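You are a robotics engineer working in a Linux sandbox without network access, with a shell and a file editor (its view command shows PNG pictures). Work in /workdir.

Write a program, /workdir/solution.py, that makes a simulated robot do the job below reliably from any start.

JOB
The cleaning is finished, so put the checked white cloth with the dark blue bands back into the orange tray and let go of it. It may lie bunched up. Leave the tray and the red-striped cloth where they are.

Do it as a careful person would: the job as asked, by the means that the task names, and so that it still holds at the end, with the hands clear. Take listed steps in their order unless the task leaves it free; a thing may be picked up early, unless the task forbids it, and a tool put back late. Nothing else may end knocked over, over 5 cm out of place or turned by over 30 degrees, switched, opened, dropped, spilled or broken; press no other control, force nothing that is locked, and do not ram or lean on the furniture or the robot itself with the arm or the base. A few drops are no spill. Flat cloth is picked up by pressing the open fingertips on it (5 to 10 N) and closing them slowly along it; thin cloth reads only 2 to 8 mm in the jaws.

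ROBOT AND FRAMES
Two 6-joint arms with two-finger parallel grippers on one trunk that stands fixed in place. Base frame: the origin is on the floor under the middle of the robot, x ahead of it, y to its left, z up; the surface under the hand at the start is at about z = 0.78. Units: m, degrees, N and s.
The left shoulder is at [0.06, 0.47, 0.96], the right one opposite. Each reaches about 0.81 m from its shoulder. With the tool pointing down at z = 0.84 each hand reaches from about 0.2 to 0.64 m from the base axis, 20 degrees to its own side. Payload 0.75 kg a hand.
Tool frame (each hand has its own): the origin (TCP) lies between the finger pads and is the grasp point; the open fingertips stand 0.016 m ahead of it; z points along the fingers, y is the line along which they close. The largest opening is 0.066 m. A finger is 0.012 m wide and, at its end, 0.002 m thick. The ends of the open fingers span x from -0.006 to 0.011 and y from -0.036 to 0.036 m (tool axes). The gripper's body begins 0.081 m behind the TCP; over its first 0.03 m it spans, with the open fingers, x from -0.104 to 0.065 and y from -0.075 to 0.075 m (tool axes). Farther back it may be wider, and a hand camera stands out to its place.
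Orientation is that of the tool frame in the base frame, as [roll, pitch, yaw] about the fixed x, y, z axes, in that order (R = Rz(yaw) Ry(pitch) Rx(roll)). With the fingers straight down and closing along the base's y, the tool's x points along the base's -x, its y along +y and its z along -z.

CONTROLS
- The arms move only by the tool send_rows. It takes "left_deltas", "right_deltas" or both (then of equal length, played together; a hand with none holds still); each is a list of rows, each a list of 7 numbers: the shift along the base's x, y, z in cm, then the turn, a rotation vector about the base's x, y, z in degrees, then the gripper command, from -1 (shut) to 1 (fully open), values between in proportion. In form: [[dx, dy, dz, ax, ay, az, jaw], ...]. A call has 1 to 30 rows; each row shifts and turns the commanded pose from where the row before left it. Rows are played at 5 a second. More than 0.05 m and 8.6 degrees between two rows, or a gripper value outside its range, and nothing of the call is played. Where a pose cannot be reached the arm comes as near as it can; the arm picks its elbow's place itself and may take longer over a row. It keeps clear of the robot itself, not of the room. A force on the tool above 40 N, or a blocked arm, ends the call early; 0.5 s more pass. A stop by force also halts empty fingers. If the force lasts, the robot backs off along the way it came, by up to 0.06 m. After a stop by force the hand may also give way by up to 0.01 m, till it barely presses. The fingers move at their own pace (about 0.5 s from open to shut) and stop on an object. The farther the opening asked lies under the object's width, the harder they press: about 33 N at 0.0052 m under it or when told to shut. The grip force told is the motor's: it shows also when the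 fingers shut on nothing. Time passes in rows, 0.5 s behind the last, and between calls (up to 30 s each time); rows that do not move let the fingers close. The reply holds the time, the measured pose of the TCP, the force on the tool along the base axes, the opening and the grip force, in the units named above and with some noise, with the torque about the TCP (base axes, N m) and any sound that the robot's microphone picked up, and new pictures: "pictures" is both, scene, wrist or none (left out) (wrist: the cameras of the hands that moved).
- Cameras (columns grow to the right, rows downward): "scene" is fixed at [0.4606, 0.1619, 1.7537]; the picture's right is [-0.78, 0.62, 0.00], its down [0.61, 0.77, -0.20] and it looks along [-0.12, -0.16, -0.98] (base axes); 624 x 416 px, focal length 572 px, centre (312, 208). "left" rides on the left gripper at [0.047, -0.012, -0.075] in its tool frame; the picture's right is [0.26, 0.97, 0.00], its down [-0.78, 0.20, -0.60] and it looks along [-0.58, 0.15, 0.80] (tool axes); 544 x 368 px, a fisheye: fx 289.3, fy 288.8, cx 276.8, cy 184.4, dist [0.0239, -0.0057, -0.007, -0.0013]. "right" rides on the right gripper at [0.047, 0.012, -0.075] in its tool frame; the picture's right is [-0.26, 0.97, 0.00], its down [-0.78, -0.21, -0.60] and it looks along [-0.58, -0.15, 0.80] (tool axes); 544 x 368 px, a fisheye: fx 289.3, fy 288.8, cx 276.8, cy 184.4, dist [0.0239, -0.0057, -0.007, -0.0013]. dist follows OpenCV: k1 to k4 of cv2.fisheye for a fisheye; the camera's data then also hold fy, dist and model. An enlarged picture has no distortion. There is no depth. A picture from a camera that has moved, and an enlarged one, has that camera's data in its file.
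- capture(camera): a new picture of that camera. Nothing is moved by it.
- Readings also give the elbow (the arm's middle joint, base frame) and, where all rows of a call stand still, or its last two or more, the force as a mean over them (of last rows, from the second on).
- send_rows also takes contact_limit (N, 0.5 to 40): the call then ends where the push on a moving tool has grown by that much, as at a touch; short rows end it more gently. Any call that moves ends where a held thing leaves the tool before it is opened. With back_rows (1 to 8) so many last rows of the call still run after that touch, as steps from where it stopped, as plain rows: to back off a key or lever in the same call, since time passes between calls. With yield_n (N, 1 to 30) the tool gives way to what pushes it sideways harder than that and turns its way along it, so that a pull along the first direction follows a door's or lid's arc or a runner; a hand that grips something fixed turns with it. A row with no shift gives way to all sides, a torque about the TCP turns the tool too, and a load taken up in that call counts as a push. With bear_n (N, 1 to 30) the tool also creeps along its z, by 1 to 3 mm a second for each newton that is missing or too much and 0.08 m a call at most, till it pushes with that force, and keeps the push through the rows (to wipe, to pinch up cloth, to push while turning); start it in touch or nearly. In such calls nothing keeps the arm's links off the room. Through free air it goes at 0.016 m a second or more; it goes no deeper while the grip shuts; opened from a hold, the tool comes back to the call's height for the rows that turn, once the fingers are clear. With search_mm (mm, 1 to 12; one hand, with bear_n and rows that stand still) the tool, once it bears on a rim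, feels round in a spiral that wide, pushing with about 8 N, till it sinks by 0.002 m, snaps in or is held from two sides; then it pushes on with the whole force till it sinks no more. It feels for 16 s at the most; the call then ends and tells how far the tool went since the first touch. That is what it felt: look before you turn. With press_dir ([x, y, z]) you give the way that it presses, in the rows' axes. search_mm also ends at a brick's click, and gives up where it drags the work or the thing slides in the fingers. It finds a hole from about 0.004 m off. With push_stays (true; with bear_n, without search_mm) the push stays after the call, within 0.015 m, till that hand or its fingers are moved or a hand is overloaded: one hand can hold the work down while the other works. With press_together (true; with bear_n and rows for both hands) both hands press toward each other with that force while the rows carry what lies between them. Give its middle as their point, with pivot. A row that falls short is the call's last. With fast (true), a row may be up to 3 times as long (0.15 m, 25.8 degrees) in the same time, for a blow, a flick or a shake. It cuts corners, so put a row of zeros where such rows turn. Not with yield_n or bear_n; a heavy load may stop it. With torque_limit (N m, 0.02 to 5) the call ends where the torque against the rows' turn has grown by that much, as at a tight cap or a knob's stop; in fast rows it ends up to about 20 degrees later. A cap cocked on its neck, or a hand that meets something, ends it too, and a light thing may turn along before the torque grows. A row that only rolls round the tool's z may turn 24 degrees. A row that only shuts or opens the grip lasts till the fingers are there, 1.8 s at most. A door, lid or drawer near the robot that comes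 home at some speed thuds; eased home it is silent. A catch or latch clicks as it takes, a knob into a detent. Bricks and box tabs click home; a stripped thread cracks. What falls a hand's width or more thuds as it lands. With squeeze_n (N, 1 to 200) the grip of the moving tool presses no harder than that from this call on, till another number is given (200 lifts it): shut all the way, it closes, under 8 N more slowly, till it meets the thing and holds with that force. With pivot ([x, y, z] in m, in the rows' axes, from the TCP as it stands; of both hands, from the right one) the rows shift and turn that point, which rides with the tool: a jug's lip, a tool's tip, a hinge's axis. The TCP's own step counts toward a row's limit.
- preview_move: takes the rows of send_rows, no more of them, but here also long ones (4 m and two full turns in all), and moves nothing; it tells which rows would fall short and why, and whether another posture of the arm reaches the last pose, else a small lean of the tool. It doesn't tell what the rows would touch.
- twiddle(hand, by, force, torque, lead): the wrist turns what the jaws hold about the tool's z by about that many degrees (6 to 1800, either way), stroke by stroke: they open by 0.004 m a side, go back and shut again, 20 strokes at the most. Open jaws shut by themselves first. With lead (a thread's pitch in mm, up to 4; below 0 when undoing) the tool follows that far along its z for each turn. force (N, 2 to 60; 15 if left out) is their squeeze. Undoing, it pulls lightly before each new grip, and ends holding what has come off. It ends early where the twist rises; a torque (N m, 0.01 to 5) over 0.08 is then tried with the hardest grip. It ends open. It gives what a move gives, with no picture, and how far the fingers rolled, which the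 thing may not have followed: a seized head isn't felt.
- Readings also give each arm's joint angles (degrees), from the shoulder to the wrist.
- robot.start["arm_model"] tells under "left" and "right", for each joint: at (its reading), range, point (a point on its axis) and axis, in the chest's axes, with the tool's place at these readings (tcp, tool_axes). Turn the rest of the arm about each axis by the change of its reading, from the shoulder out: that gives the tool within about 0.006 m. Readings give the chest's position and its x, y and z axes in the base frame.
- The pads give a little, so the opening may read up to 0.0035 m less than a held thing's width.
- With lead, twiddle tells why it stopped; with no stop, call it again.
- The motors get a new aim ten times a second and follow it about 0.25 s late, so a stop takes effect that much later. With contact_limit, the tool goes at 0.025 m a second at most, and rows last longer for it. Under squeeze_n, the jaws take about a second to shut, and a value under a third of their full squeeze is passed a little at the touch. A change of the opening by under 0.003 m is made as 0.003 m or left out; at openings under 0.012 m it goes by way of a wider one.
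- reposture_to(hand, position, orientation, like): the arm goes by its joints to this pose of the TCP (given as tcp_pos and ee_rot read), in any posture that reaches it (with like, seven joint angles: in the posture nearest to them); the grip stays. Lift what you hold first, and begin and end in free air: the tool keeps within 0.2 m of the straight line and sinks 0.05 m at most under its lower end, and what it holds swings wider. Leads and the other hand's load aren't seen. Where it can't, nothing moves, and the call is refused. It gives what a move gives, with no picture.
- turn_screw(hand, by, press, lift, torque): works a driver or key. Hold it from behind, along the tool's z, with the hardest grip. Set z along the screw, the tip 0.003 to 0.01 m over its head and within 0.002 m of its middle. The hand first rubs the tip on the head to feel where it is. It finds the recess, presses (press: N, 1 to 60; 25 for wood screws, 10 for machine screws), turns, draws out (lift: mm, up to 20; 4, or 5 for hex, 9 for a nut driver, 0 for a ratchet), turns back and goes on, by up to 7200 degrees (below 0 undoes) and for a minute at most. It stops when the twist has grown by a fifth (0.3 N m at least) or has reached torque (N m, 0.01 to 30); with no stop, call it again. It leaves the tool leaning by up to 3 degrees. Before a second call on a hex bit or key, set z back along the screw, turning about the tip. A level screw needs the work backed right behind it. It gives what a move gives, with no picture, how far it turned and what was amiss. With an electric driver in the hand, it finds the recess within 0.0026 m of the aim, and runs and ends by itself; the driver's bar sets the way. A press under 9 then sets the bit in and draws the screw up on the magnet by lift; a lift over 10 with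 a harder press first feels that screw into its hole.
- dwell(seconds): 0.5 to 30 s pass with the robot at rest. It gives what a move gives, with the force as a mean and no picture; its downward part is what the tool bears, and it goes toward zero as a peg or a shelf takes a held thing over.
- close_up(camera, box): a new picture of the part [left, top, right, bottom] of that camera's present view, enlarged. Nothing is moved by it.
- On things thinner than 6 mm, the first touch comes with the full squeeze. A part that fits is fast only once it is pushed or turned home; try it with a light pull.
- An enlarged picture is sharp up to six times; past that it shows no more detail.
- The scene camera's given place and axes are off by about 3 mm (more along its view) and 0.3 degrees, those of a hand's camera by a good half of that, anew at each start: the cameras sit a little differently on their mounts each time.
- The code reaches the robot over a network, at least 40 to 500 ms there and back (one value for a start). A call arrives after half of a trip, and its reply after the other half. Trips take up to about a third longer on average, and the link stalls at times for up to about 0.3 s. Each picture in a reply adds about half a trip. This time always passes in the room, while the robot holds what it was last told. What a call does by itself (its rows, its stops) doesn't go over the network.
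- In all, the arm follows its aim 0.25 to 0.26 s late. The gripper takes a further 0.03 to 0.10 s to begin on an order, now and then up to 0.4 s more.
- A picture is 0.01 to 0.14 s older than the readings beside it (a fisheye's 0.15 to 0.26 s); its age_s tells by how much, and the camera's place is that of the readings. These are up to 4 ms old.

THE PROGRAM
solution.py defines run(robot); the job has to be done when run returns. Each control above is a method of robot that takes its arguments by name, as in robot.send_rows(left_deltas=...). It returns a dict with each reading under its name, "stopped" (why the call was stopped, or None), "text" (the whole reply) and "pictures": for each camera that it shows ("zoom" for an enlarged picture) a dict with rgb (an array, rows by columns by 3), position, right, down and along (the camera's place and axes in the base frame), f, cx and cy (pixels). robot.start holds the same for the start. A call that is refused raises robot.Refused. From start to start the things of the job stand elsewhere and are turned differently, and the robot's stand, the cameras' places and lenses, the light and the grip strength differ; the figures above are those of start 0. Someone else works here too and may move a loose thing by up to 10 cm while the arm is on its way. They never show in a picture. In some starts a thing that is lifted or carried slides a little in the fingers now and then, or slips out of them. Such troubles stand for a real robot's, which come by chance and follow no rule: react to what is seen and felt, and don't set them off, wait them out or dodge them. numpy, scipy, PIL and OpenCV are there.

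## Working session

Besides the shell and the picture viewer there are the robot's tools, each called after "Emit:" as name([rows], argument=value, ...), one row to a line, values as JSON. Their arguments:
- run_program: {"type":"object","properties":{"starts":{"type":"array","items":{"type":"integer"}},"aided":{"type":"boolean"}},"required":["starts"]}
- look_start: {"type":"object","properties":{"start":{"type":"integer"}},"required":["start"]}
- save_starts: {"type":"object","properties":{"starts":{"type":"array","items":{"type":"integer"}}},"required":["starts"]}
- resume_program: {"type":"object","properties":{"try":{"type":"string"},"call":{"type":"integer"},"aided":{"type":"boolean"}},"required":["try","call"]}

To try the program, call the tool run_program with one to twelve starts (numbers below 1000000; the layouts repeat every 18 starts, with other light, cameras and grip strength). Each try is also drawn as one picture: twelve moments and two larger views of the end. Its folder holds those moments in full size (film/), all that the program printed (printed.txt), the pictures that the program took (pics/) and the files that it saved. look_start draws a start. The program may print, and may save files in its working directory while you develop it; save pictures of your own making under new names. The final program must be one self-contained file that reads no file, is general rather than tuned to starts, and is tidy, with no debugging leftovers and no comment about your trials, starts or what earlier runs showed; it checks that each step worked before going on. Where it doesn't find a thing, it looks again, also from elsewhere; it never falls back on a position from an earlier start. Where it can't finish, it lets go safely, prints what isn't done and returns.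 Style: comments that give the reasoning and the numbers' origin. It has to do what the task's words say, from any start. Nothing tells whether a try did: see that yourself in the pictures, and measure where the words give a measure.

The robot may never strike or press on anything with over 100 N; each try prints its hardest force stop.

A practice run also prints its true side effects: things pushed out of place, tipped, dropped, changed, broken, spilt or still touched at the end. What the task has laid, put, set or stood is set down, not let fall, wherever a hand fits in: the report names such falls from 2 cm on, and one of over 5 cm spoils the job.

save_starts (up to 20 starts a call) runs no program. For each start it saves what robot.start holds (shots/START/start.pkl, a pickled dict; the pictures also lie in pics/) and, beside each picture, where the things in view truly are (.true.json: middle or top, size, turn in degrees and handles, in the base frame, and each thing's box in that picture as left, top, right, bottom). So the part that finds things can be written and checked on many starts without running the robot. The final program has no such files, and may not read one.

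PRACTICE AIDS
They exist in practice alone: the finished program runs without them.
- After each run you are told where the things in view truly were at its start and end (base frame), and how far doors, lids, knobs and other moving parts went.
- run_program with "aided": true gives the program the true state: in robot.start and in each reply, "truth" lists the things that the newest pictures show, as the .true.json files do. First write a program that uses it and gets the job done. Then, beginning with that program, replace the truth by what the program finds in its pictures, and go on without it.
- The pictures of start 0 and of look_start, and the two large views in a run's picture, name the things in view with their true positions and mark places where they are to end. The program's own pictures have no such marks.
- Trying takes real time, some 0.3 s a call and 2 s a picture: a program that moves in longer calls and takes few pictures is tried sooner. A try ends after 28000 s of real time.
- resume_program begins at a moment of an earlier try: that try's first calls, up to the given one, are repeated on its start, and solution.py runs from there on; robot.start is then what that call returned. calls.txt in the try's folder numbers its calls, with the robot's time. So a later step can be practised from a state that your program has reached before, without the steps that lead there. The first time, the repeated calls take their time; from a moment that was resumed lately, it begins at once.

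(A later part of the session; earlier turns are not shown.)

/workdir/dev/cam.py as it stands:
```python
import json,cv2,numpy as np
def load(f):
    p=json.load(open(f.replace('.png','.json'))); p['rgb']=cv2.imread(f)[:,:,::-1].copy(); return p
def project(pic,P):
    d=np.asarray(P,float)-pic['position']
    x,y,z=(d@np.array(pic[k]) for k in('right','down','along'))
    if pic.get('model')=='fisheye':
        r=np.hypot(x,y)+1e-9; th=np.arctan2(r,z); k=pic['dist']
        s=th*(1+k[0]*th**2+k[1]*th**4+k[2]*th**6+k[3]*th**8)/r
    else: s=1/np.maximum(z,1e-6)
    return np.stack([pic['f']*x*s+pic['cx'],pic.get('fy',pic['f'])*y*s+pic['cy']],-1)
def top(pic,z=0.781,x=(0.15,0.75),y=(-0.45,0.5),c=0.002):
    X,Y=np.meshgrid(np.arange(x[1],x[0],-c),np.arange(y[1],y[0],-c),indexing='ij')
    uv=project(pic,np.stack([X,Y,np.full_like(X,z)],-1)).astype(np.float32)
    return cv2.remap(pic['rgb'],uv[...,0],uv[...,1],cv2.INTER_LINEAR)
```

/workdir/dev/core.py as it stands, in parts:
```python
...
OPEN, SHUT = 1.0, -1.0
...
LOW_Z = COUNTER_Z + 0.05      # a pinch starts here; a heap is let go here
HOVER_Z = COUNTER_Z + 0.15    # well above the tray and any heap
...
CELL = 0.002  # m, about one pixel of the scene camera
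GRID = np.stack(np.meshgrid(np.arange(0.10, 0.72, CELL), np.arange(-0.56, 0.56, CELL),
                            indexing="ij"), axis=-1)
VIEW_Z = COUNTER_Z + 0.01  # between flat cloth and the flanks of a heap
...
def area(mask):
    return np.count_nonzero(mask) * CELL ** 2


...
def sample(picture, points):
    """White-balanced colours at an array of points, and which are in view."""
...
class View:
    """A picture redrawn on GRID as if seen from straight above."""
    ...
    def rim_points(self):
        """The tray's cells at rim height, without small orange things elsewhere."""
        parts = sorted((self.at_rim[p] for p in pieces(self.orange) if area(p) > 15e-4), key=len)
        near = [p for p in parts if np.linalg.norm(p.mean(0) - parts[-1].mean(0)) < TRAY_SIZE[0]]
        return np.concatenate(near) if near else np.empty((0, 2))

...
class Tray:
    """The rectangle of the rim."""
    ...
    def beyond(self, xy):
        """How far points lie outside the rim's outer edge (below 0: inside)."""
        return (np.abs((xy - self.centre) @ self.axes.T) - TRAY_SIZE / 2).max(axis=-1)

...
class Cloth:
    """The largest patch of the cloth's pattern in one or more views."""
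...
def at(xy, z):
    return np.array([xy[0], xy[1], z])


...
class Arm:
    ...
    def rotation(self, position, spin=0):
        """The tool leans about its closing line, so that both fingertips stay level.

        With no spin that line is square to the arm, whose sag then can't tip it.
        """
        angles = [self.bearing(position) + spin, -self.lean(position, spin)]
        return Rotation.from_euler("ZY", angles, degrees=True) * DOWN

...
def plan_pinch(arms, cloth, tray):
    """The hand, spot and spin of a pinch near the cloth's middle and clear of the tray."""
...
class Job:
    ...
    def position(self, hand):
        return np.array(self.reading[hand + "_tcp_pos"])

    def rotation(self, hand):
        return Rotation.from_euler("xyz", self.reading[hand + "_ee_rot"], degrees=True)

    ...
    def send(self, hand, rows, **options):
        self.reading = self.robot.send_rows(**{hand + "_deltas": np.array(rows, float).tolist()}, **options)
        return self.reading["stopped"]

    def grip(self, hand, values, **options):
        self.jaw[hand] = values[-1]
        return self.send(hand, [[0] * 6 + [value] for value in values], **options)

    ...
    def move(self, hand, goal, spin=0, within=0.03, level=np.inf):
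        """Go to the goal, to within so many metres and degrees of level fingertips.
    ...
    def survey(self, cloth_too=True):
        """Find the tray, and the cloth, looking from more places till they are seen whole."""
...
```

Emit:
run_program(starts=[36,45,50,53], aided=true)

```text
start 36: the program ran to its end; ended at 50 s after 25 calls; force stops 0; side effects: none; picture: runs/006_start36/film.png
truly, at the start (base frame, m): checked cloth middle [0.372, -0.162, 0.781], its own corners [[0.253, -0.057, 0.781], [0.248, -0.256, 0.781], [0.486, -0.262, 0.781], [0.491, -0.063, 0.781]], 100% lying open; tray top [0.331, 0.185, 0.784], turned 75.0 degrees; orange tray middle [0.331, 0.185, 0.809], turned 75.0 degrees; sponge middle [0.55, 0.22, 0.796]; nail brush middle [0.56, 0.31, 0.797], turned 5.0 degrees; yellow spray head middle [0.721, -0.112, 0.88], turned -170.0 degrees; red-striped cloth middle [0.615, 0.065, 0.781], its own corners [[0.504, 0.154, 0.782], [0.515, -0.039, 0.782], [0.725, -0.02, 0.781], [0.712, 0.17, 0.782]], 97% lying open; water sprayer middle [0.705, -0.115, 0.851], turned -170.0 degrees; red trigger middle [0.744, -0.108, 0.924], turned to -0.0 degrees (shut 0.0, open 20.0); bathroom cleaner trigger middle [0.743, 0.254, 1.005], turned to -0.0 degrees (shut 0.0, open 20.0); empty soap carton middle [0.556, 0.434, 0.797], turned -104.0 degrees; bathroom cleaner middle [0.755, 0.22, 0.915], turned -70.0 degrees
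truly, at the end (base frame, m): checked cloth middle [0.343, 0.184, 0.807], its own corners [[0.37, 0.2, 0.79], [0.301, 0.147, 0.786], [0.332, 0.158, 0.785], [0.373, 0.218, 0.788]], 23% lying open; tray top [0.331, 0.185, 0.784], turned 75.0 degrees; laundry capsule middle [0.541, 0.583, 0.794], turned 4.0 degrees; empty soap carton middle [0.556, 0.434, 0.797], turned -104.0 degrees; laundry capsule middle [0.539, 0.626, 0.794], turned -2.0 degrees; capsule box middle [0.57, 0.605, 0.8], turned -90.0 degrees; laundry capsule middle [0.601, 0.584, 0.794], turned -4.0 degrees; nail brush middle [0.56, 0.31, 0.797], turned 5.0 degrees; laundry capsule middle [0.6, 0.627, 0.794], turned 3.0 degrees; orange tray middle [0.331, 0.185, 0.809], turned 75.0 degrees; sponge middle [0.55, 0.22, 0.796]; blue bath jug middle [0.73, 0.518, 0.84], turned -150.0 degrees
truly, parts that move: red trigger turns from 0 (shut) to 20 (open) degrees: -0 at the start, -0 to -0 on the way, -0 at the end; bathroom cleaner trigger turns from 0 (shut) to 20 (open) degrees: -0 at the start, -0 to -0 on the way, -0 at the end; left cupboard door turns from 0 (shut) to 100 (open) degrees: 0 at the start, 0 to 0 on the way, 0 at the end; top counter drawer slides from 0 (shut) to 420 (open) mm: 0 at the start, 0 to 0 on the way, 0 at the end
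Done: the checked cloth lies in the orange tray and the hands are clear.

start 45: the program ran to its end; ended at 145 s after 60 calls; force stops 0; side effects: none; picture: runs/006_start45/film.png
truly, at the start (base frame, m): checked cloth middle [0.422, -0.112, 0.781], its own corners [[0.303, -0.007, 0.781], [0.298, -0.206, 0.781], [0.536, -0.212, 0.781], [0.541, -0.013, 0.781]], 100% lying open; tray top [0.369, 0.254, 0.784], turned -89.0 degrees; orange tray middle [0.369, 0.254, 0.809], turned -89.0 degrees; nail brush middle [0.61, 0.36, 0.797], turned 5.0 degrees; sponge middle [0.6, 0.27, 0.796]; empty soap carton middle [0.606, 0.484, 0.797], turned -104.0 degrees; bathroom cleaner trigger middle [0.793, 0.304, 1.005], turned to -0.0 degrees (shut 0.0, open 20.0); red-striped cloth middle [0.665, 0.115, 0.781], its own corners [[0.554, 0.204, 0.782], [0.566, 0.011, 0.782], [0.775, 0.03, 0.781], [0.762, 0.22, 0.782]], 97% lying open; bathroom cleaner middle [0.805, 0.27, 0.915], turned -70.0 degrees; yellow spray head middle [0.771, -0.062, 0.88], turned -170.0 degrees; laundry capsule middle [0.651, 0.634, 0.794], turned -4.0 degrees; capsule box middle [0.62, 0.655, 0.8], turned -90.0 degrees; toothbrush middle [0.81, 0.39, 0.788], turned -8.0 degrees; water sprayer middle [0.755, -0.065, 0.851], turned -170.0 degrees; toothbrush middle [0.815, 0.435, 0.788], turned 5.0 degrees
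truly, at the end (base frame, m): checked cloth middle [0.354, 0.259, 0.8], its own corners [[0.377, 0.252, 0.785], [0.34, 0.215, 0.786], [0.43, 0.244, 0.785], [0.314, 0.294, 0.789]], 25% lying open; tray top [0.369, 0.254, 0.784], turned -89.0 degrees; orange tray middle [0.369, 0.254, 0.809], turned -89.0 degrees; sponge middle [0.6, 0.27, 0.796]
truly, parts that move: bathroom cleaner trigger turns from 0 (shut) to 20 (open) degrees: -0 at the start, -0 to -0 on the way, -0 at the end
Round broken off: the cloth or the tray has been moved.
Round broken off: the cloth or the tray has been moved.
Round broken off: the cloth or the tray has been moved.
Done: the checked cloth lies in the orange tray and the hands are clear.

start 50: the program ran to its end; ended at 165 s after 101 calls; force stops 0; side effects: none; picture: runs/006_start50/film.png
truly, at the start (base frame, m): checked cloth middle [0.373, -0.162, 0.781], its own corners [[0.253, -0.057, 0.781], [0.248, -0.256, 0.781], [0.486, -0.262, 0.781], [0.491, -0.063, 0.781]], 100% lying open; tray top [0.339, 0.217, 0.784], turned 1.0 degrees; orange tray middle [0.339, 0.217, 0.809], turned 1.0 degrees; sponge middle [0.55, 0.22, 0.796]; nail brush middle [0.56, 0.31, 0.797], turned 5.0 degrees; bathroom cleaner trigger middle [0.742, 0.254, 1.005], turned to -0.0 degrees (shut 0.0, open 20.0); red-striped cloth middle [0.615, 0.065, 0.781], its own corners [[0.504, 0.154, 0.782], [0.516, -0.039, 0.782], [0.725, -0.02, 0.781], [0.712, 0.17, 0.782]], 97% lying open; empty soap carton middle [0.556, 0.434, 0.797], turned -104.0 degrees; bathroom cleaner middle [0.755, 0.22, 0.915], turned -70.0 degrees
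truly, at the end (base frame, m): checked cloth middle [0.345, -0.164, 0.781], its own corners [[0.225, -0.058, 0.781], [0.221, -0.257, 0.779], [0.458, -0.264, 0.781], [0.463, -0.065, 0.781]], 100% lying open; tray top [0.339, 0.217, 0.784], turned 1.0 degrees; laundry capsule middle [0.541, 0.583, 0.794], turned 4.0 degrees; empty soap carton middle [0.556, 0.434, 0.797], turned -104.0 degrees; laundry capsule middle [0.539, 0.626, 0.794], turned -2.0 degrees; capsule box middle [0.57, 0.605, 0.8], turned -90.0 degrees; nail brush middle [0.56, 0.31, 0.797], turned 5.0 degrees; orange tray middle [0.339, 0.217, 0.809], turned 1.0 degrees; sponge middle [0.55, 0.22, 0.796]; blue bath jug middle [0.73, 0.518, 0.84], turned -150.0 degrees
truly, parts that move: bathroom cleaner trigger turns from 0 (shut) to 20 (open) degrees: -0 at the start, -0 to -0 on the way, -0 at the end; left cupboard door turns from 0 (shut) to 100 (open) degrees: 0 at the start, 0 to 0 on the way, 0 at the end
The pinch caught no fold.
The pinch caught no fold.
The pinch caught no fold.
Round broken off: the cloth or the tray has been moved.
The pinch caught no fold.
The pinch caught no fold.
The pinch caught no fold.
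The pinch caught no fold.
Round broken off: the cloth or the tray has been moved.
The pinch caught no fold.
Not done: the checked cloth does not lie wholly in the orange tray.

start 53: the program ran to its end; ended at 194 s after 120 calls; force stops 0; side effects: none; picture: runs/006_start53/film.png
truly, at the start (base frame, m): checked cloth middle [0.372, -0.162, 0.781], its own corners [[0.253, -0.057, 0.781], [0.248, -0.256, 0.781], [0.486, -0.262, 0.781], [0.491, -0.063, 0.781]], 100% lying open; tray top [0.333, 0.193, 0.784], turned 78.0 degrees; orange tray middle [0.333, 0.193, 0.809], turned 78.0 degrees; sponge middle [0.55, 0.22, 0.796]; nail brush middle [0.56, 0.31, 0.797], turned 5.0 degrees; yellow spray head middle [0.721, -0.112, 0.88], turned -170.0 degrees; red-striped cloth middle [0.615, 0.065, 0.781], its own corners [[0.504, 0.154, 0.782], [0.515, -0.039, 0.782], [0.725, -0.02, 0.781], [0.712, 0.17, 0.782]], 97% lying open; water sprayer middle [0.705, -0.115, 0.851], turned -170.0 degrees; red trigger middle [0.744, -0.108, 0.924], turned to -0.0 degrees (shut 0.0, open 20.0); bathroom cleaner trigger middle [0.743, 0.254, 1.005], turned to -0.0 degrees (shut 0.0, open 20.0); empty soap carton middle [0.556, 0.434, 0.797], turned -104.0 degrees
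truly, at the end (base frame, m): checked cloth middle [0.332, -0.181, 0.78], its own corners [[0.226, -0.062, 0.781], [0.211, -0.258, 0.754], [0.431, -0.295, 0.781], [0.461, -0.098, 0.781]], 100% lying open; tray top [0.333, 0.193, 0.784], turned 78.0 degrees; empty soap carton middle [0.556, 0.434, 0.797], turned -104.0 degrees; laundry capsule middle [0.539, 0.626, 0.794], turned -2.0 degrees; capsule box middle [0.57, 0.605, 0.8], turned -90.0 degrees; nail brush middle [0.56, 0.31, 0.797], turned 5.0 degrees; orange tray middle [0.333, 0.193, 0.809], turned 78.0 degrees; sponge middle [0.55, 0.22, 0.796]; blue bath jug middle [0.73, 0.518, 0.84], turned -150.0 degrees
truly, parts that move: red trigger turns from 0 (shut) to 20 (open) degrees: -0 at the start, -0 to -0 on the way, -0 at the end; bathroom cleaner trigger turns from 0 (shut) to 20 (open) degrees: -0 at the start, -0 to -0 on the way, -0 at the end; left cupboard door turns from 0 (shut) to 100 (open) degrees: 0 at the start, 0 to 0 on the way, 0 at the end
The pinch caught no fold.
The pinch caught no fold.
The pinch caught no fold.
The pinch caught no fold.
The pinch caught no fold.
The pinch caught no fold.
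The pinch caught no fold.
The pinch caught no fold.
The pinch caught no fold.
The pinch caught no fold.
Not done: the checked cloth does not lie wholly in the orange tray.
```

```bash
cd /workdir; for s in 50 53; do echo == $s; f=$(find runs/006_start$s -name log.txt); grep -E "grip<pinch|scene" $f | grep -v "n=3 \|n=1 " | sed 's/<work<run//; s/| tray.*//; s/ {.*}//' | head -20 | cut -c1-170; done; echo; grep -E "picture" $(find runs/006_start45 -name log.txt) | cut -c1-150
```

```text
== 50
3 picture<pictures<survey<work | cloth [0.373, -0.162, 0.781] top 0.782 
5 picture<pinch | cloth [0.373, -0.162, 0.781] top 0.782 
8 grip<pinch<work t=14 r n=13 p=[0.376, -0.1649, 0.7961] r=[-180.0, 0.8, -136.1] F=[3, 2, 12] w=0.0659 g=0.1 | cloth [0.374, -0.161, 0.781] top 0.782 
9 grip<pinch<work t=17 r n=11 p=[0.3763, -0.1643, 0.7941] r=[-179.7, 1.1, -136.1] F=[4, 1, 15] w=0.0 g=25.8 | cloth [0.354, -0.135, 0.781] top 0.782 
14 picture<pictures<survey<work | cloth [0.369, -0.162, 0.781] top 0.782 
16 picture<pinch | cloth [0.369, -0.162, 0.781] top 0.782 
19 grip<pinch<work t=32 r n=13 p=[0.3752, -0.1627, 0.7962] r=[-180.0, 1.1, -135.7] F=[4, 2, 12] w=0.0659 g=0.0 | cloth [0.37, -0.161, 0.781] top 0.782 
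20 grip<pinch<work t=36 r n=11 p=[0.3755, -0.1627, 0.7942] r=[-179.9, 1.3, -135.6] F=[0, -2, 13] w=0.0 g=25.0 | cloth [0.35, -0.137, 0.781] top 0.782 
25 picture<pictures<survey<work | cloth [0.366, -0.162, 0.781] top 0.782 
27 picture<pinch | cloth [0.366, -0.162, 0.781] top 0.782 
30 grip<pinch<work t=51 r n=13 p=[0.3659, -0.1641, 0.7963] r=[-180.0, 1.5, -135.4] F=[1, -1, 11] w=0.0659 g=0.0 | cloth [0.366, -0.161, 0.781] top 0.782 
31 grip<pinch<work t=54 r n=11 p=[0.3656, -0.1647, 0.7944] r=[-180.0, 1.3, -135.4] F=[-4, -6, 11] w=0.0 g=24.8 | cloth [0.346, -0.136, 0.781] top 0.782 
36 picture<pictures<survey<work | cloth [0.362, -0.162, 0.781] top 0.782 
38 picture<pinch | cloth [0.362, -0.162, 0.781] top 0.782 
41 picture<pictures<survey<work | cloth [0.362, -0.162, 0.781] top 0.782 
43 picture<pinch | cloth [0.362, -0.162, 0.781] top 0.782 
46 grip<pinch<work t=76 r n=13 p=[0.3588, -0.1644, 0.796] r=[-179.8, 0.7, -134.5] F=[-1, -2, 12] w=0.0659 g=0.1 | cloth [0.362, -0.162, 0.781] top 0.782 
47 grip<pinch<work t=79 r n=11 p=[0.3603, -0.1638, 0.7939] r=[-179.8, 1.2, -134.6] F=[3, 1, 14] w=0.0 g=26.1 | cloth [0.343, -0.136, 0.781] top 0.782 
52 picture<pictures<survey<work | cloth [0.358, -0.162, 0.781] top 0.782 
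54 picture<pinch | cloth [0.358, -0.162, 0.781] top 0.782 
== 53
3 picture<pictures<survey<work | cloth [0.372, -0.162, 0.781] top 0.782 
5 picture<pinch | cloth [0.372, -0.162, 0.781] top 0.782 
9 grip<pinch<work t=15 r n=13 p=[0.3657, -0.1581, 0.7969] r=[180.0, 0.7, -134.6] F=[2, 2, 16] w=0.0659 g=0.0 | cloth [0.374, -0.161, 0.781] top 0.782 
10 grip<pinch<work t=18 r n=11 p=[0.366, -0.1585, 0.795] r=[-179.9, 0.7, -134.3] F=[-2, -4, 11] w=0.0 g=24.4 | cloth [0.354, -0.136, 0.781] top 0.782 
16 picture<pictures<survey<work | cloth [0.368, -0.163, 0.781] top 0.782 
18 picture<pinch | cloth [0.368, -0.163, 0.781] top 0.782 
22 grip<pinch<work t=36 r n=13 p=[0.3655, -0.1665, 0.7968] r=[-179.9, 0.5, -135.1] F=[0, 2, 16] w=0.0657 g=0.1 | cloth [0.369, -0.163, 0.781] top 0.782 
23 grip<pinch<work t=38 r n=11 p=[0.3664, -0.167, 0.7948] r=[-179.8, 0.6, -135.1] F=[3, 2, 12] w=0.0 g=24.1 | cloth [0.35, -0.138, 0.781] top 0.782 
28 picture<pictures<survey<work | cloth [0.363, -0.165, 0.781] top 0.782 
30 picture<pinch | cloth [0.363, -0.165, 0.781] top 0.782 
34 grip<pinch<work t=54 r n=13 p=[0.3569, -0.1659, 0.7968] r=[-180.0, 0.5, -134.6] F=[2, 2, 15] w=0.0658 g=0.0 | cloth [0.364, -0.164, 0.781] top 0.782 
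35 grip<pinch<work t=57 r n=11 p=[0.3574, -0.1674, 0.7948] r=[-179.6, 0.3, -134.3] F=[1, 1, 14] w=0.0 g=25.3 | cloth [0.345, -0.14, 0.781] top 0.782 
40 picture<pictures<survey<work | cloth [0.359, -0.168, 0.781] top 0.782 
42 picture<pinch | cloth [0.359, -0.168, 0.781] top 0.782 
46 grip<pinch<work t=74 r n=13 p=[0.3497, -0.1661, 0.7968] r=[179.8, 0.8, -133.6] F=[3, 2, 17] w=0.0657 g=0.0 | cloth [0.36, -0.166, 0.781] top 0.782 
47 grip<pinch<work t=76 r n=11 p=[0.3503, -0.1677, 0.795] r=[-179.9, 0.6, -133.6] F=[-2, -3, 13] w=0.0 g=25.9 | cloth [0.341, -0.143, 0.781] top 0.783 
52 picture<pictures<survey<work | cloth [0.355, -0.169, 0.781] top 0.782 
54 picture<pinch | cloth [0.355, -0.169, 0.781] top 0.782 
57 grip<pinch<work t=92 r n=13 p=[0.3505, -0.1641, 0.7972] r=[179.9, 1.3, -133.8] F=[3, 3, 10] w=0.0658 g=0.0 | cloth [0.355, -0.169, 0.781] top 0.782 
58 grip<pinch<work t=95 r n=11 p=[0.3512, -0.1641, 0.795] r=[-179.9, 1.6, -133.8] F=[7, 6, 14] w=0.0 g=24.7 | cloth [0.335, -0.145, 0.781] top 0.782 

1 move<park<pictures t=2 l n=7 p=[0.3642, 0.5, 1.066] r=[-179.9, -0.2, -174.5] F=[14, 0, 5] w=0.066 g=0.0 | cloth [0.422, -0.112, 0.781] top 0.782 | t
2 move<park<pictures t=6 r n=14 p=[0.3597, -0.499, 1.0684] r=[178.9, -1.0, 174.5] F=[-2, 2, -8] w=0.066 g=0.0 | cloth [0.422, -0.112, 0.781] top 0.782
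3 picture<pictures<survey<work {'camera': 'scene'} | cloth [0.422, -0.112, 0.781] top 0.782 | tray [0.369, 0.254] -89.0
5 picture<pinch<work<run {'camera': 'scene'} | cloth [0.422, -0.112, 0.781] top 0.782 | tray [0.369, 0.254] -89.0
6 move<park<pictures t=15 r n=13 p=[0.3625, -0.4966, 1.061] r=[-179.7, -1.5, 174.6] F=[2, 1, -9] w=0.066 g=0.1 | cloth [0.422, -0.112, 0.781] top 0.78
7 picture<pictures<survey<work {'camera': 'scene'} | cloth [0.422, -0.112, 0.781] top 0.782 | tray [0.369, 0.254] -89.0
9 picture<pinch<work<run {'camera': 'scene'} | cloth [0.422, -0.112, 0.781] top 0.782 | tray [0.369, 0.254] -89.0
10 move<park<pictures t=24 r n=13 p=[0.3607, -0.4961, 1.0604] r=[179.9, -1.4, 174.5] F=[3, 0, -9] w=0.066 g=0.0 | cloth [0.422, -0.112, 0.781] top 0.7
11 picture<pictures<survey<work {'camera': 'scene'} | cloth [0.422, -0.112, 0.781] top 0.782 | tray [0.369, 0.254] -89.0
13 picture<pinch<work<run {'camera': 'scene'} | cloth [0.422, -0.112, 0.781] top 0.782 | tray [0.369, 0.254] -89.0
14 move<park<pictures t=33 r n=13 p=[0.362, -0.495, 1.0615] r=[-179.7, -1.3, 174.7] F=[2, 0, -8] w=0.066 g=0.0 | cloth [0.422, -0.112, 0.781] top 0.78
15 picture<pictures<survey<work {'camera': 'scene'} | cloth [0.422, -0.112, 0.781] top 0.782 | tray [0.369, 0.254] -89.0
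17 picture<pinch<work<run {'camera': 'scene'} | cloth [0.422, -0.112, 0.781] top 0.782 | tray [0.369, 0.254] -89.0
18 picture<pinch<work<run {'camera': 'right'} | cloth [0.422, -0.112, 0.781] top 0.782 | tray [0.369, 0.254] -89.0
29 picture<tray_stayed<carry<work {'camera': 'scene'} | cloth [0.42, -0.108, 1.0] top 1.07 | tray [0.369, 0.254] -89.0
32 picture<tray_stayed<carry<work {'camera': 'scene'} | cloth [0.406, 0.016, 0.999] top 1.071 | tray [0.369, 0.254] -89.0
34 picture<tray_stayed<carry<work {'camera': 'scene'} | cloth [0.399, 0.007, 0.859] top 0.929 | tray [0.369, 0.254] -89.0
37 move<park<pictures t=84 r n=5 p=[0.402, 0.0076, 0.9316] r=[179.8, 12.2, -125.6] F=[-1, 0, -8] w=0.066 g=0.1 | cloth [0.396, 0.003, 0.799] top 0.841
38 move<park<pictures t=89 r n=17 p=[0.3641, -0.4965, 1.0899] r=[-179.9, 1.3, 174.5] F=[1, 2, -8] w=0.066 g=0.1 | cloth [0.396, 0.003, 0.799] top 0.84
39 picture<pictures<survey<work {'camera': 'scene'} | cloth [0.396, 0.003, 0.799] top 0.841 | tray [0.369, 0.254] -89.0
41 picture<pinch<work<run {'camera': 'scene'} | cloth [0.396, 0.003, 0.799] top 0.841 | tray [0.369, 0.254] -89.0
42 picture<pinch<work<run {'camera': 'left'} | cloth [0.396, 0.003, 0.799] top 0.841 | tray [0.369, 0.254] -89.0
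50 picture<tray_stayed<carry<work {'camera': 'scene'} | cloth [0.396, -0.007, 1.05] top 1.097 | tray [0.369, 0.254] -89.0
53 picture<tray_stayed<carry<work {'camera': 'scene'} | cloth [0.357, 0.267, 1.051] top 1.101 | tray [0.369, 0.254] -89.0
55 picture<tray_stayed<carry<work {'camera': 'scene'} | cloth [0.355, 0.267, 0.919] top 0.97 | tray [0.369, 0.254] -89.0
58 move<park<pictures t=142 l n=5 p=[0.3646, 0.2599, 0.9462] r=[-179.9, -2.1, 145.7] F=[1, -1, -9] w=0.066 g=0.1 | cloth [0.354, 0.259, 0.8] top 0.841
59 move<park<pictures t=144 l n=9 p=[0.3637, 0.4991, 1.071] r=[179.9, 0.3, -174.2] F=[1, -1, -9] w=0.066 g=0.1 | cloth [0.354, 0.259, 0.8] top 0.841 |
60 picture<pictures<survey<work {'camera': 'scene'} | cloth [0.354, 0.259, 0.8] top 0.841 | tray [0.369, 0.254] -89.0
```

View /workdir/runs/006_start53/film.png

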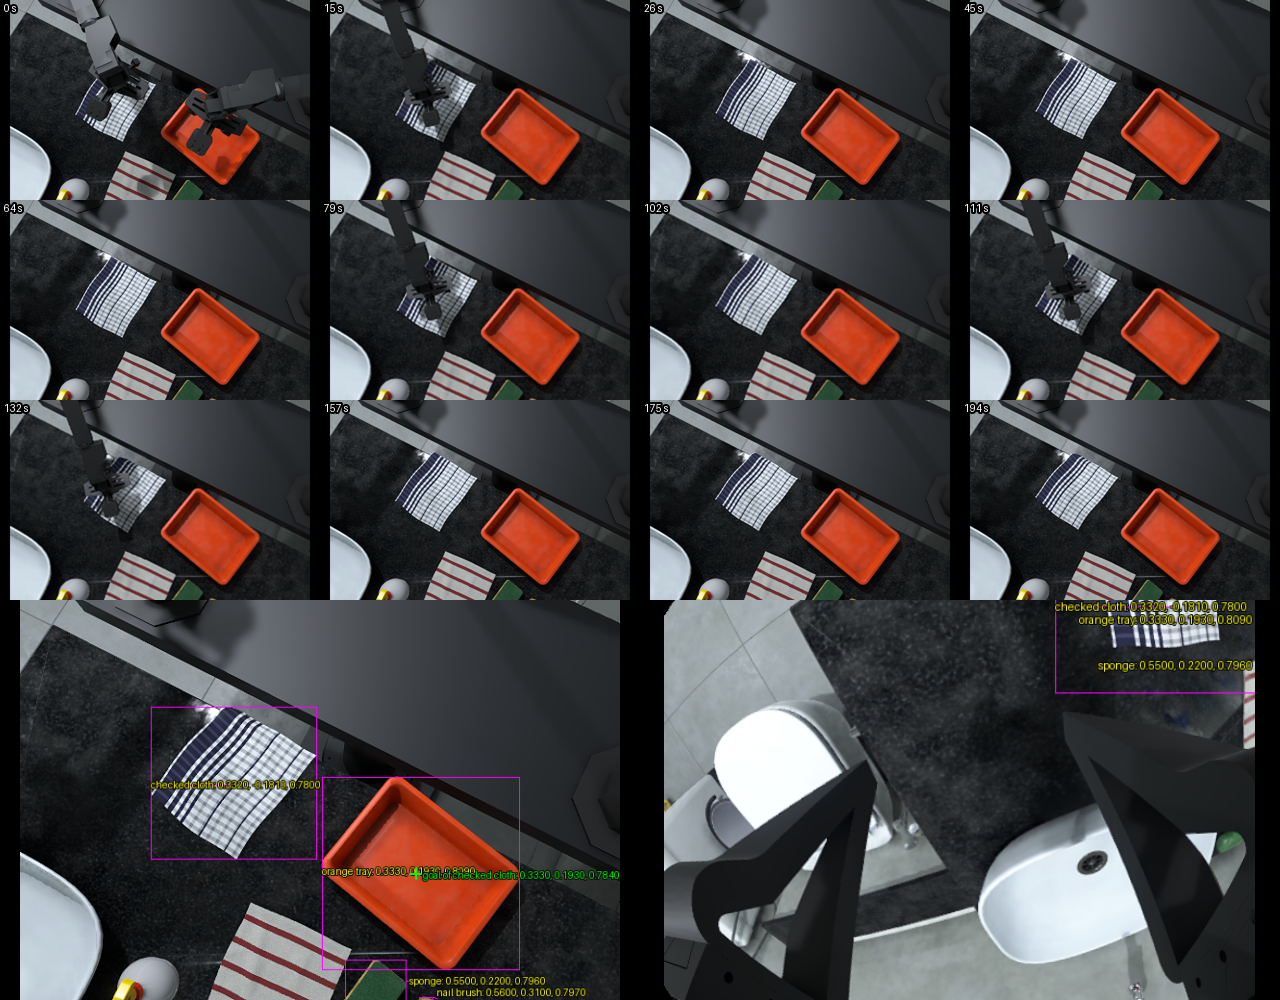

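```bash
cd /workdir; cat dev/core.py > solution.py; cat >> solution.py <<'E'

def run(robot):
    j=Job(robot); out=open('res.txt','w')
    cloth=j.survey(); h,spot,spin=plan_pinch(j.arms,cloth,j.tray)
    j.move(h,at(spot,HOVER_Z),spin,within=0.015); j.move(h,at(spot,LOW_Z),spin,within=0.008,level=0.4)
    press={"bear_n":7,"press_dir":[0,0,-1]}
    j.grip(h,[OPEN]*13,**press)
    def rec():
        R=j.rotation(h); T=R.inv().apply(j.reading[h+'_wrist_torque'])
        out.write(f"({-np.degrees(R.apply([0,1,0])[2]):.1f},{(j.position(h)[2]-0.79)*1000:.1f},{T[0]:.2f},{j.reading[h+'_wrist_force'][2]:.0f}) "); out.flush()
    rec()
    for d in [1.5]*4+[-1.5]*8+[1.5]*4:
        ax=j.rotation(h).apply([1,0,0])*d
        j.send(h,[[0,0,0,*ax,1]]+[[0]*6+[1]]*3,**press); rec()
    out.write('\n')
E
cat > dev/t3.py <<'E'
import sys,glob; sys.path.insert(0,'dev')
from cam import load
from core import *
def show(f):
    p=load(f); v=View(p); c,_=sample(p,np.dstack([GRID,np.full(GRID.shape[:2],VIEW_Z)]))
    a=np.clip(c,0,255).astype(np.uint8); b=a//3; b[v.pattern]=(0,110,0); b[v.marks]=255; b[v.navy]=(60,60,255); b[v.orange]=(255,100,0)
    return np.hstack([k[::-1,::-1] for k in(a,b)])[:,:,::-1]
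if __name__=='__main__':
    cv2.imwrite('dev/s.png',np.vstack([show(f) for f in sys.argv[1:]]))
E
ls runs/006_start45/pics/*scene.png | head -4;  ls runs/006_start50/pics/*.png | sed -n 12,18p; python3 dev/t3.py $(ls runs/006_start45/pics/*scene.png | sed -n 3p) $(ls runs/006_start50/pics/*scene.png | sed -n 9p)
```

```text
runs/006_start45/pics/000_scene.png
runs/006_start45/pics/004_scene.png
runs/006_start45/pics/006_scene.png
runs/006_start45/pics/008_scene.png
runs/006_start50/pics/033_right.png
runs/006_start50/pics/043_scene.png
runs/006_start50/pics/045_scene.png
runs/006_start50/pics/046_right.png
runs/006_start50/pics/048_scene.png
runs/006_start50/pics/050_scene.png
runs/006_start50/pics/051_right.png
```

View /workdir/dev/s.png

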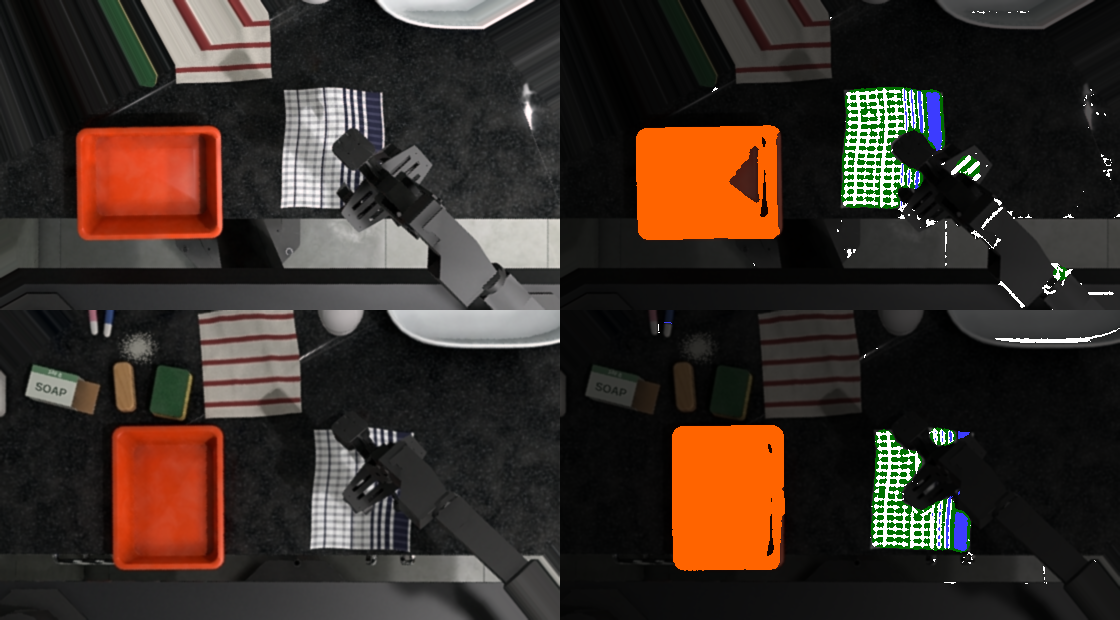

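Emit:
run_program(starts=[50,53,7], aided=true)

```text
start 50: the program ran to its end; ended at 35 s after 22 calls; force stops 0; side effects: cloth is still touched; picture: runs/007_start50/film.png
truly, at the start (base frame, m): checked cloth middle [0.373, -0.162, 0.781], its own corners [[0.253, -0.057, 0.781], [0.248, -0.256, 0.781], [0.486, -0.262, 0.781], [0.491, -0.063, 0.781]], 100% lying open; tray top [0.339, 0.217, 0.784], turned 1.0 degrees; orange tray middle [0.339, 0.217, 0.809], turned 1.0 degrees; sponge middle [0.55, 0.22, 0.796]; nail brush middle [0.56, 0.31, 0.797], turned 5.0 degrees; bathroom cleaner trigger middle [0.742, 0.254, 1.005], turned to -0.0 degrees (shut 0.0, open 20.0); red-striped cloth middle [0.615, 0.065, 0.781], its own corners [[0.504, 0.154, 0.782], [0.516, -0.039, 0.782], [0.725, -0.02, 0.781], [0.712, 0.17, 0.782]], 97% lying open; empty soap carton middle [0.556, 0.434, 0.797], turned -104.0 degrees; bathroom cleaner middle [0.755, 0.22, 0.915], turned -70.0 degrees
truly, at the end (base frame, m): checked cloth middle [0.374, -0.159, 0.781], its own corners [[0.253, -0.056, 0.781], [0.25, -0.255, 0.781], [0.488, -0.258, 0.781], [0.491, -0.059, 0.781]], 100% lying open; tray top [0.339, 0.217, 0.784], turned 1.0 degrees; red-striped cloth middle [0.615, 0.065, 0.781], its own corners [[0.504, 0.154, 0.782], [0.516, -0.039, 0.782], [0.725, -0.02, 0.781], [0.712, 0.17, 0.782]], 97% lying open; water sprayer middle [0.705, -0.115, 0.851], turned -170.0 degrees; laundry capsule middle [0.541, 0.583, 0.794], turned 4.0 degrees; empty soap carton middle [0.556, 0.434, 0.797], turned -104.0 degrees; laundry capsule middle [0.539, 0.626, 0.794], turned -2.0 degrees; capsule box middle [0.57, 0.605, 0.8], turned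 -90.0 degrees; yellow spray head middle [0.721, -0.112, 0.88], turned -170.0 degrees; orange tray middle [0.339, 0.217, 0.809], turned 1.0 degrees; nail brush middle [0.56, 0.31, 0.797], turned 5.0 degrees; left cupboard door middle [0.259, -0.038, 0.426], turned to 0.0 degrees (shut 0.0, open 100.0); sponge middle [0.55, 0.22, 0.796]; blue bath jug middle [0.73, 0.518, 0.84], turned -150.0 degrees
truly, parts that move: bathroom cleaner trigger turns from 0 (shut) to 20 (open) degrees: -0 at the start, -0 to -0 on the way, -0 at the end; left cupboard door turns from 0 (shut) to 100 (open) degrees: 0 at the start, 0 to 0 on the way, 0 at the end

start 53: the program ran to its end; ended at 36 s after 22 calls; force stops 0; side effects: cloth is still touched; picture: runs/007_start53/film.png
truly, at the start (base frame, m): checked cloth middle [0.372, -0.162, 0.781], its own corners [[0.253, -0.057, 0.781], [0.248, -0.256, 0.781], [0.486, -0.262, 0.781], [0.491, -0.063, 0.781]], 100% lying open; tray top [0.333, 0.193, 0.784], turned 78.0 degrees; orange tray middle [0.333, 0.193, 0.809], turned 78.0 degrees; sponge middle [0.55, 0.22, 0.796]; nail brush middle [0.56, 0.31, 0.797], turned 5.0 degrees; yellow spray head middle [0.721, -0.112, 0.88], turned -170.0 degrees; red-striped cloth middle [0.615, 0.065, 0.781], its own corners [[0.504, 0.154, 0.782], [0.515, -0.039, 0.782], [0.725, -0.02, 0.781], [0.712, 0.17, 0.782]], 97% lying open; water sprayer middle [0.705, -0.115, 0.851], turned -170.0 degrees; red trigger middle [0.744, -0.108, 0.924], turned to -0.0 degrees (shut 0.0, open 20.0); bathroom cleaner trigger middle [0.743, 0.254, 1.005], turned to -0.0 degrees (shut 0.0, open 20.0); empty soap carton middle [0.556, 0.434, 0.797], turned -104.0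 degrees
truly, at the end (base frame, m): checked cloth middle [0.373, -0.16, 0.781], its own corners [[0.253, -0.056, 0.781], [0.249, -0.255, 0.781], [0.487, -0.26, 0.781], [0.491, -0.061, 0.781]], 100% lying open; tray top [0.333, 0.193, 0.784], turned 78.0 degrees; red-striped cloth middle [0.615, 0.065, 0.781], its own corners [[0.504, 0.154, 0.782], [0.515, -0.039, 0.782], [0.725, -0.02, 0.781], [0.712, 0.17, 0.782]], 97% lying open; water sprayer middle [0.705, -0.115, 0.851], turned -170.0 degrees; empty soap carton middle [0.556, 0.434, 0.797], turned -104.0 degrees; laundry capsule middle [0.539, 0.626, 0.794], turned -2.0 degrees; orange tray middle [0.333, 0.193, 0.809], turned 78.0 degrees; capsule box middle [0.57, 0.605, 0.8], turned -90.0 degrees; yellow spray head middle [0.721, -0.112, 0.88], turned -170.0 degrees; nail brush middle [0.56, 0.31, 0.797], turned 5.0 degrees; left cupboard door middle [0.259, -0.038, 0.426], turned to 0.0 degrees (shut 0.0, open 100.0); sponge middle [0.55, 0.22, 0.796]; blue bath jug middle [0.73, 0.518, 0.84], turned -150.0 degrees
truly, parts that move: red trigger turns from 0 (shut) to 20 (open) degrees: -0 at the start, -0 to -0 on the way, -0 at the end; bathroom cleaner trigger turns from 0 (shut) to 20 (open) degrees: -0 at the start, -0 to -0 on the way, -0 at the end; left cupboard door turns from 0 (shut) to 100 (open) degrees: 0 at the start, 0 to 0 on the way, 0 at the end

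start 7: the program ran to its end; ended at 36 s after 22 calls; force stops 0; side effects: cloth is still touched; picture: runs/007_start7/film.png
truly, at the start (base frame, m): checked cloth middle [0.423, -0.162, 0.781], its own corners [[0.303, -0.057, 0.781], [0.298, -0.256, 0.781], [0.536, -0.262, 0.781], [0.541, -0.063, 0.781]], 100% lying open; tray top [0.384, 0.118, 0.784], turned -83.0 degrees; orange tray middle [0.384, 0.118, 0.809], turned -83.0 degrees; sponge middle [0.6, 0.22, 0.796]; nail brush middle [0.61, 0.31, 0.797], turned 5.0 degrees
truly, at the end (base frame, m): checked cloth middle [0.424, -0.16, 0.781], its own corners [[0.306, -0.053, 0.781], [0.298, -0.252, 0.781], [0.536, -0.262, 0.781], [0.544, -0.063, 0.781]], 100% lying open; tray top [0.384, 0.118, 0.784], turned -83.0 degrees; orange tray middle [0.384, 0.118, 0.809], turned -83.0 degrees; red-striped cloth middle [0.665, 0.065, 0.781], its own corners [[0.554, 0.154, 0.782], [0.566, -0.039, 0.782], [0.775, -0.02, 0.781], [0.762, 0.17, 0.782]], 97% lying open; water sprayer middle [0.755, -0.115, 0.851], turned -170.0 degrees; laundry capsule middle [0.591, 0.583, 0.794], turned 4.0 degrees; empty soap carton middle [0.606, 0.434, 0.797], turned -104.0 degrees; yellow spray head middle [0.771, -0.112, 0.88], turned -170.0 degrees; capsule box middle [0.62, 0.605, 0.8], turned -90.0 degrees; left cupboard door middle [0.309, -0.038, 0.426], turned to 0.0 degrees (shut 0.0, open 100.0); laundry capsule middle [0.651, 0.584, 0.794], turned -4.0 degrees; sponge middle [0.6, 0.22, 0.796]; nail brush middle [0.61, 0.31, 0.797], turned 5.0 degrees; laundry capsule middle [0.65, 0.627, 0.794], turned 3.0 degrees
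truly, parts that move: left cupboard door turns from 0 (shut) to 100 (open) degrees: 0 at the start, 0 to 0 on the way, 0 at the end
```

```bash
cd /workdir; for d in runs/007*; do echo == $d; cat $(find $d -name res.txt); done
```

```text
== runs/007_start50
(0.1,6.1,0.23,11) (1.6,5.6,0.23,12) (3.2,4.8,0.30,12) (4.2,5.3,-0.65,10) (5.8,6.7,-0.75,11) (4.4,5.7,-0.26,14) (3.4,4.8,0.01,13) (1.8,5.3,0.53,14) (0.6,5.9,0.58,11) (-1.1,6.8,0.55,12) (-2.8,7.3,0.62,12) (-3.9,7.9,0.49,13) (-5.7,8.7,0.59,11) (-4.6,8.3,0.23,13) (-3.0,7.5,0.18,12) (-1.5,7.1,0.22,14) (-0.1,6.6,0.13,10) 
== runs/007_start53
(-0.0,6.9,0.20,12) (1.6,6.5,0.26,14) (3.0,6.0,0.25,13) (4.1,6.2,-0.59,12) (5.6,7.3,-0.56,10) (4.4,6.2,-0.50,16) (3.3,5.5,0.34,10) (1.7,6.4,0.58,12) (0.3,6.7,0.52,11) (-1.2,7.2,0.53,12) (-2.6,7.8,0.55,11) (-4.3,8.6,0.55,12) (-5.6,9.0,0.57,12) (-4.6,8.8,0.19,10) (-3.1,8.0,0.17,13) (-1.5,7.5,0.18,13) (-0.1,7.1,0.17,12) 
== runs/007_start7
(0.0,7.8,-0.28,13) (1.3,8.4,-0.60,10) (2.6,9.3,-0.57,13) (4.4,10.1,-0.65,11) (5.7,10.9,-0.66,12) (4.5,10.5,-0.16,11) (3.1,9.4,-0.32,12) (1.5,8.8,-0.20,13) (0.1,8.1,-0.14,9) (-1.2,7.3,0.49,15) (-2.5,8.4,0.61,10) (-3.9,9.3,0.60,11) (-5.3,10.2,0.59,12) (-4.4,9.7,0.23,13) (-2.9,8.9,0.24,12) (-1.5,7.8,0.27,13) (-0.3,7.7,-0.49,11) 
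```

```bash
cd /workdir; cat > dev/t4.py <<'E'
import sys,glob; sys.path.insert(0,'dev')
from cam import load
from core import *
from t3 import show
bad=[]
for d in sorted(glob.glob('runs/006*')):
    fs=sorted(glob.glob(d+'/pics/*.png'))[3:]
    log=[l for l in open(glob.glob(d+'/**/log.txt',recursive=True)[0]) if l.split()[1].startswith('picture<')]
    out=[]
    for f,l in zip(fs,log):
        v=View(load(f))
        if 'survey' in l:
            tr=Tray(v.rim_points()); c=Cloth([v],tr); gap=cv2.distanceTransform((~c.cells).astype(np.uint8),cv2.DIST_L2,3)*CELL
        elif 'pinch' in l:
            m=0.02 if 'scene' in f else (0.03 if c.flat else 0.06)
            a=area(v.pattern&(gap>m)&(gap<m+0.1))*1e4; out.append(f[-13:-8]+':%d'%a)
            if a>12 and 'right' in f: bad.append(f)
        elif 'tray_st' in l: out.append('T%d'%(area(tr.beyond(v.rim_points())>0.012)*1e4))
    print(d,*out)
if bad: cv2.imwrite('dev/s.png',np.vstack([show(f) for f in bad[:2]]))
E
python3 dev/t4.py
```

```text
runs/006_start36 006_s:0 007_r:0 T0 T0 T0
runs/006_start45 006_s:15 010_s:16 014_s:15 018_s:14 019_r:0 T0 T0 T0 047_s:7 /048_:0 T0 T0 T0
runs/006_start50 006_s:0 007_r:0 019_s:0 020_r:0 032_s:0 033_r:0 045_s:0 046_r:32 050_s:0 051_r:0 063_s:0 064_r:0 076_s:0 077_r:0 089_s:0 090_r:0 102_s:0 103_r:19 107_s:0 108_r:10
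runs/006_start53 006_s:0 007_r:0 022_s:0 023_r:0 036_s:0 037_r:0 050_s:0 051_r:0 064_s:0 065_r:0 077_s:0 078_r:0 091_s:0 092_r:0 104_s:0 105_r:0 116_s:0 117_r:0 128_s:0 129_r:0
```

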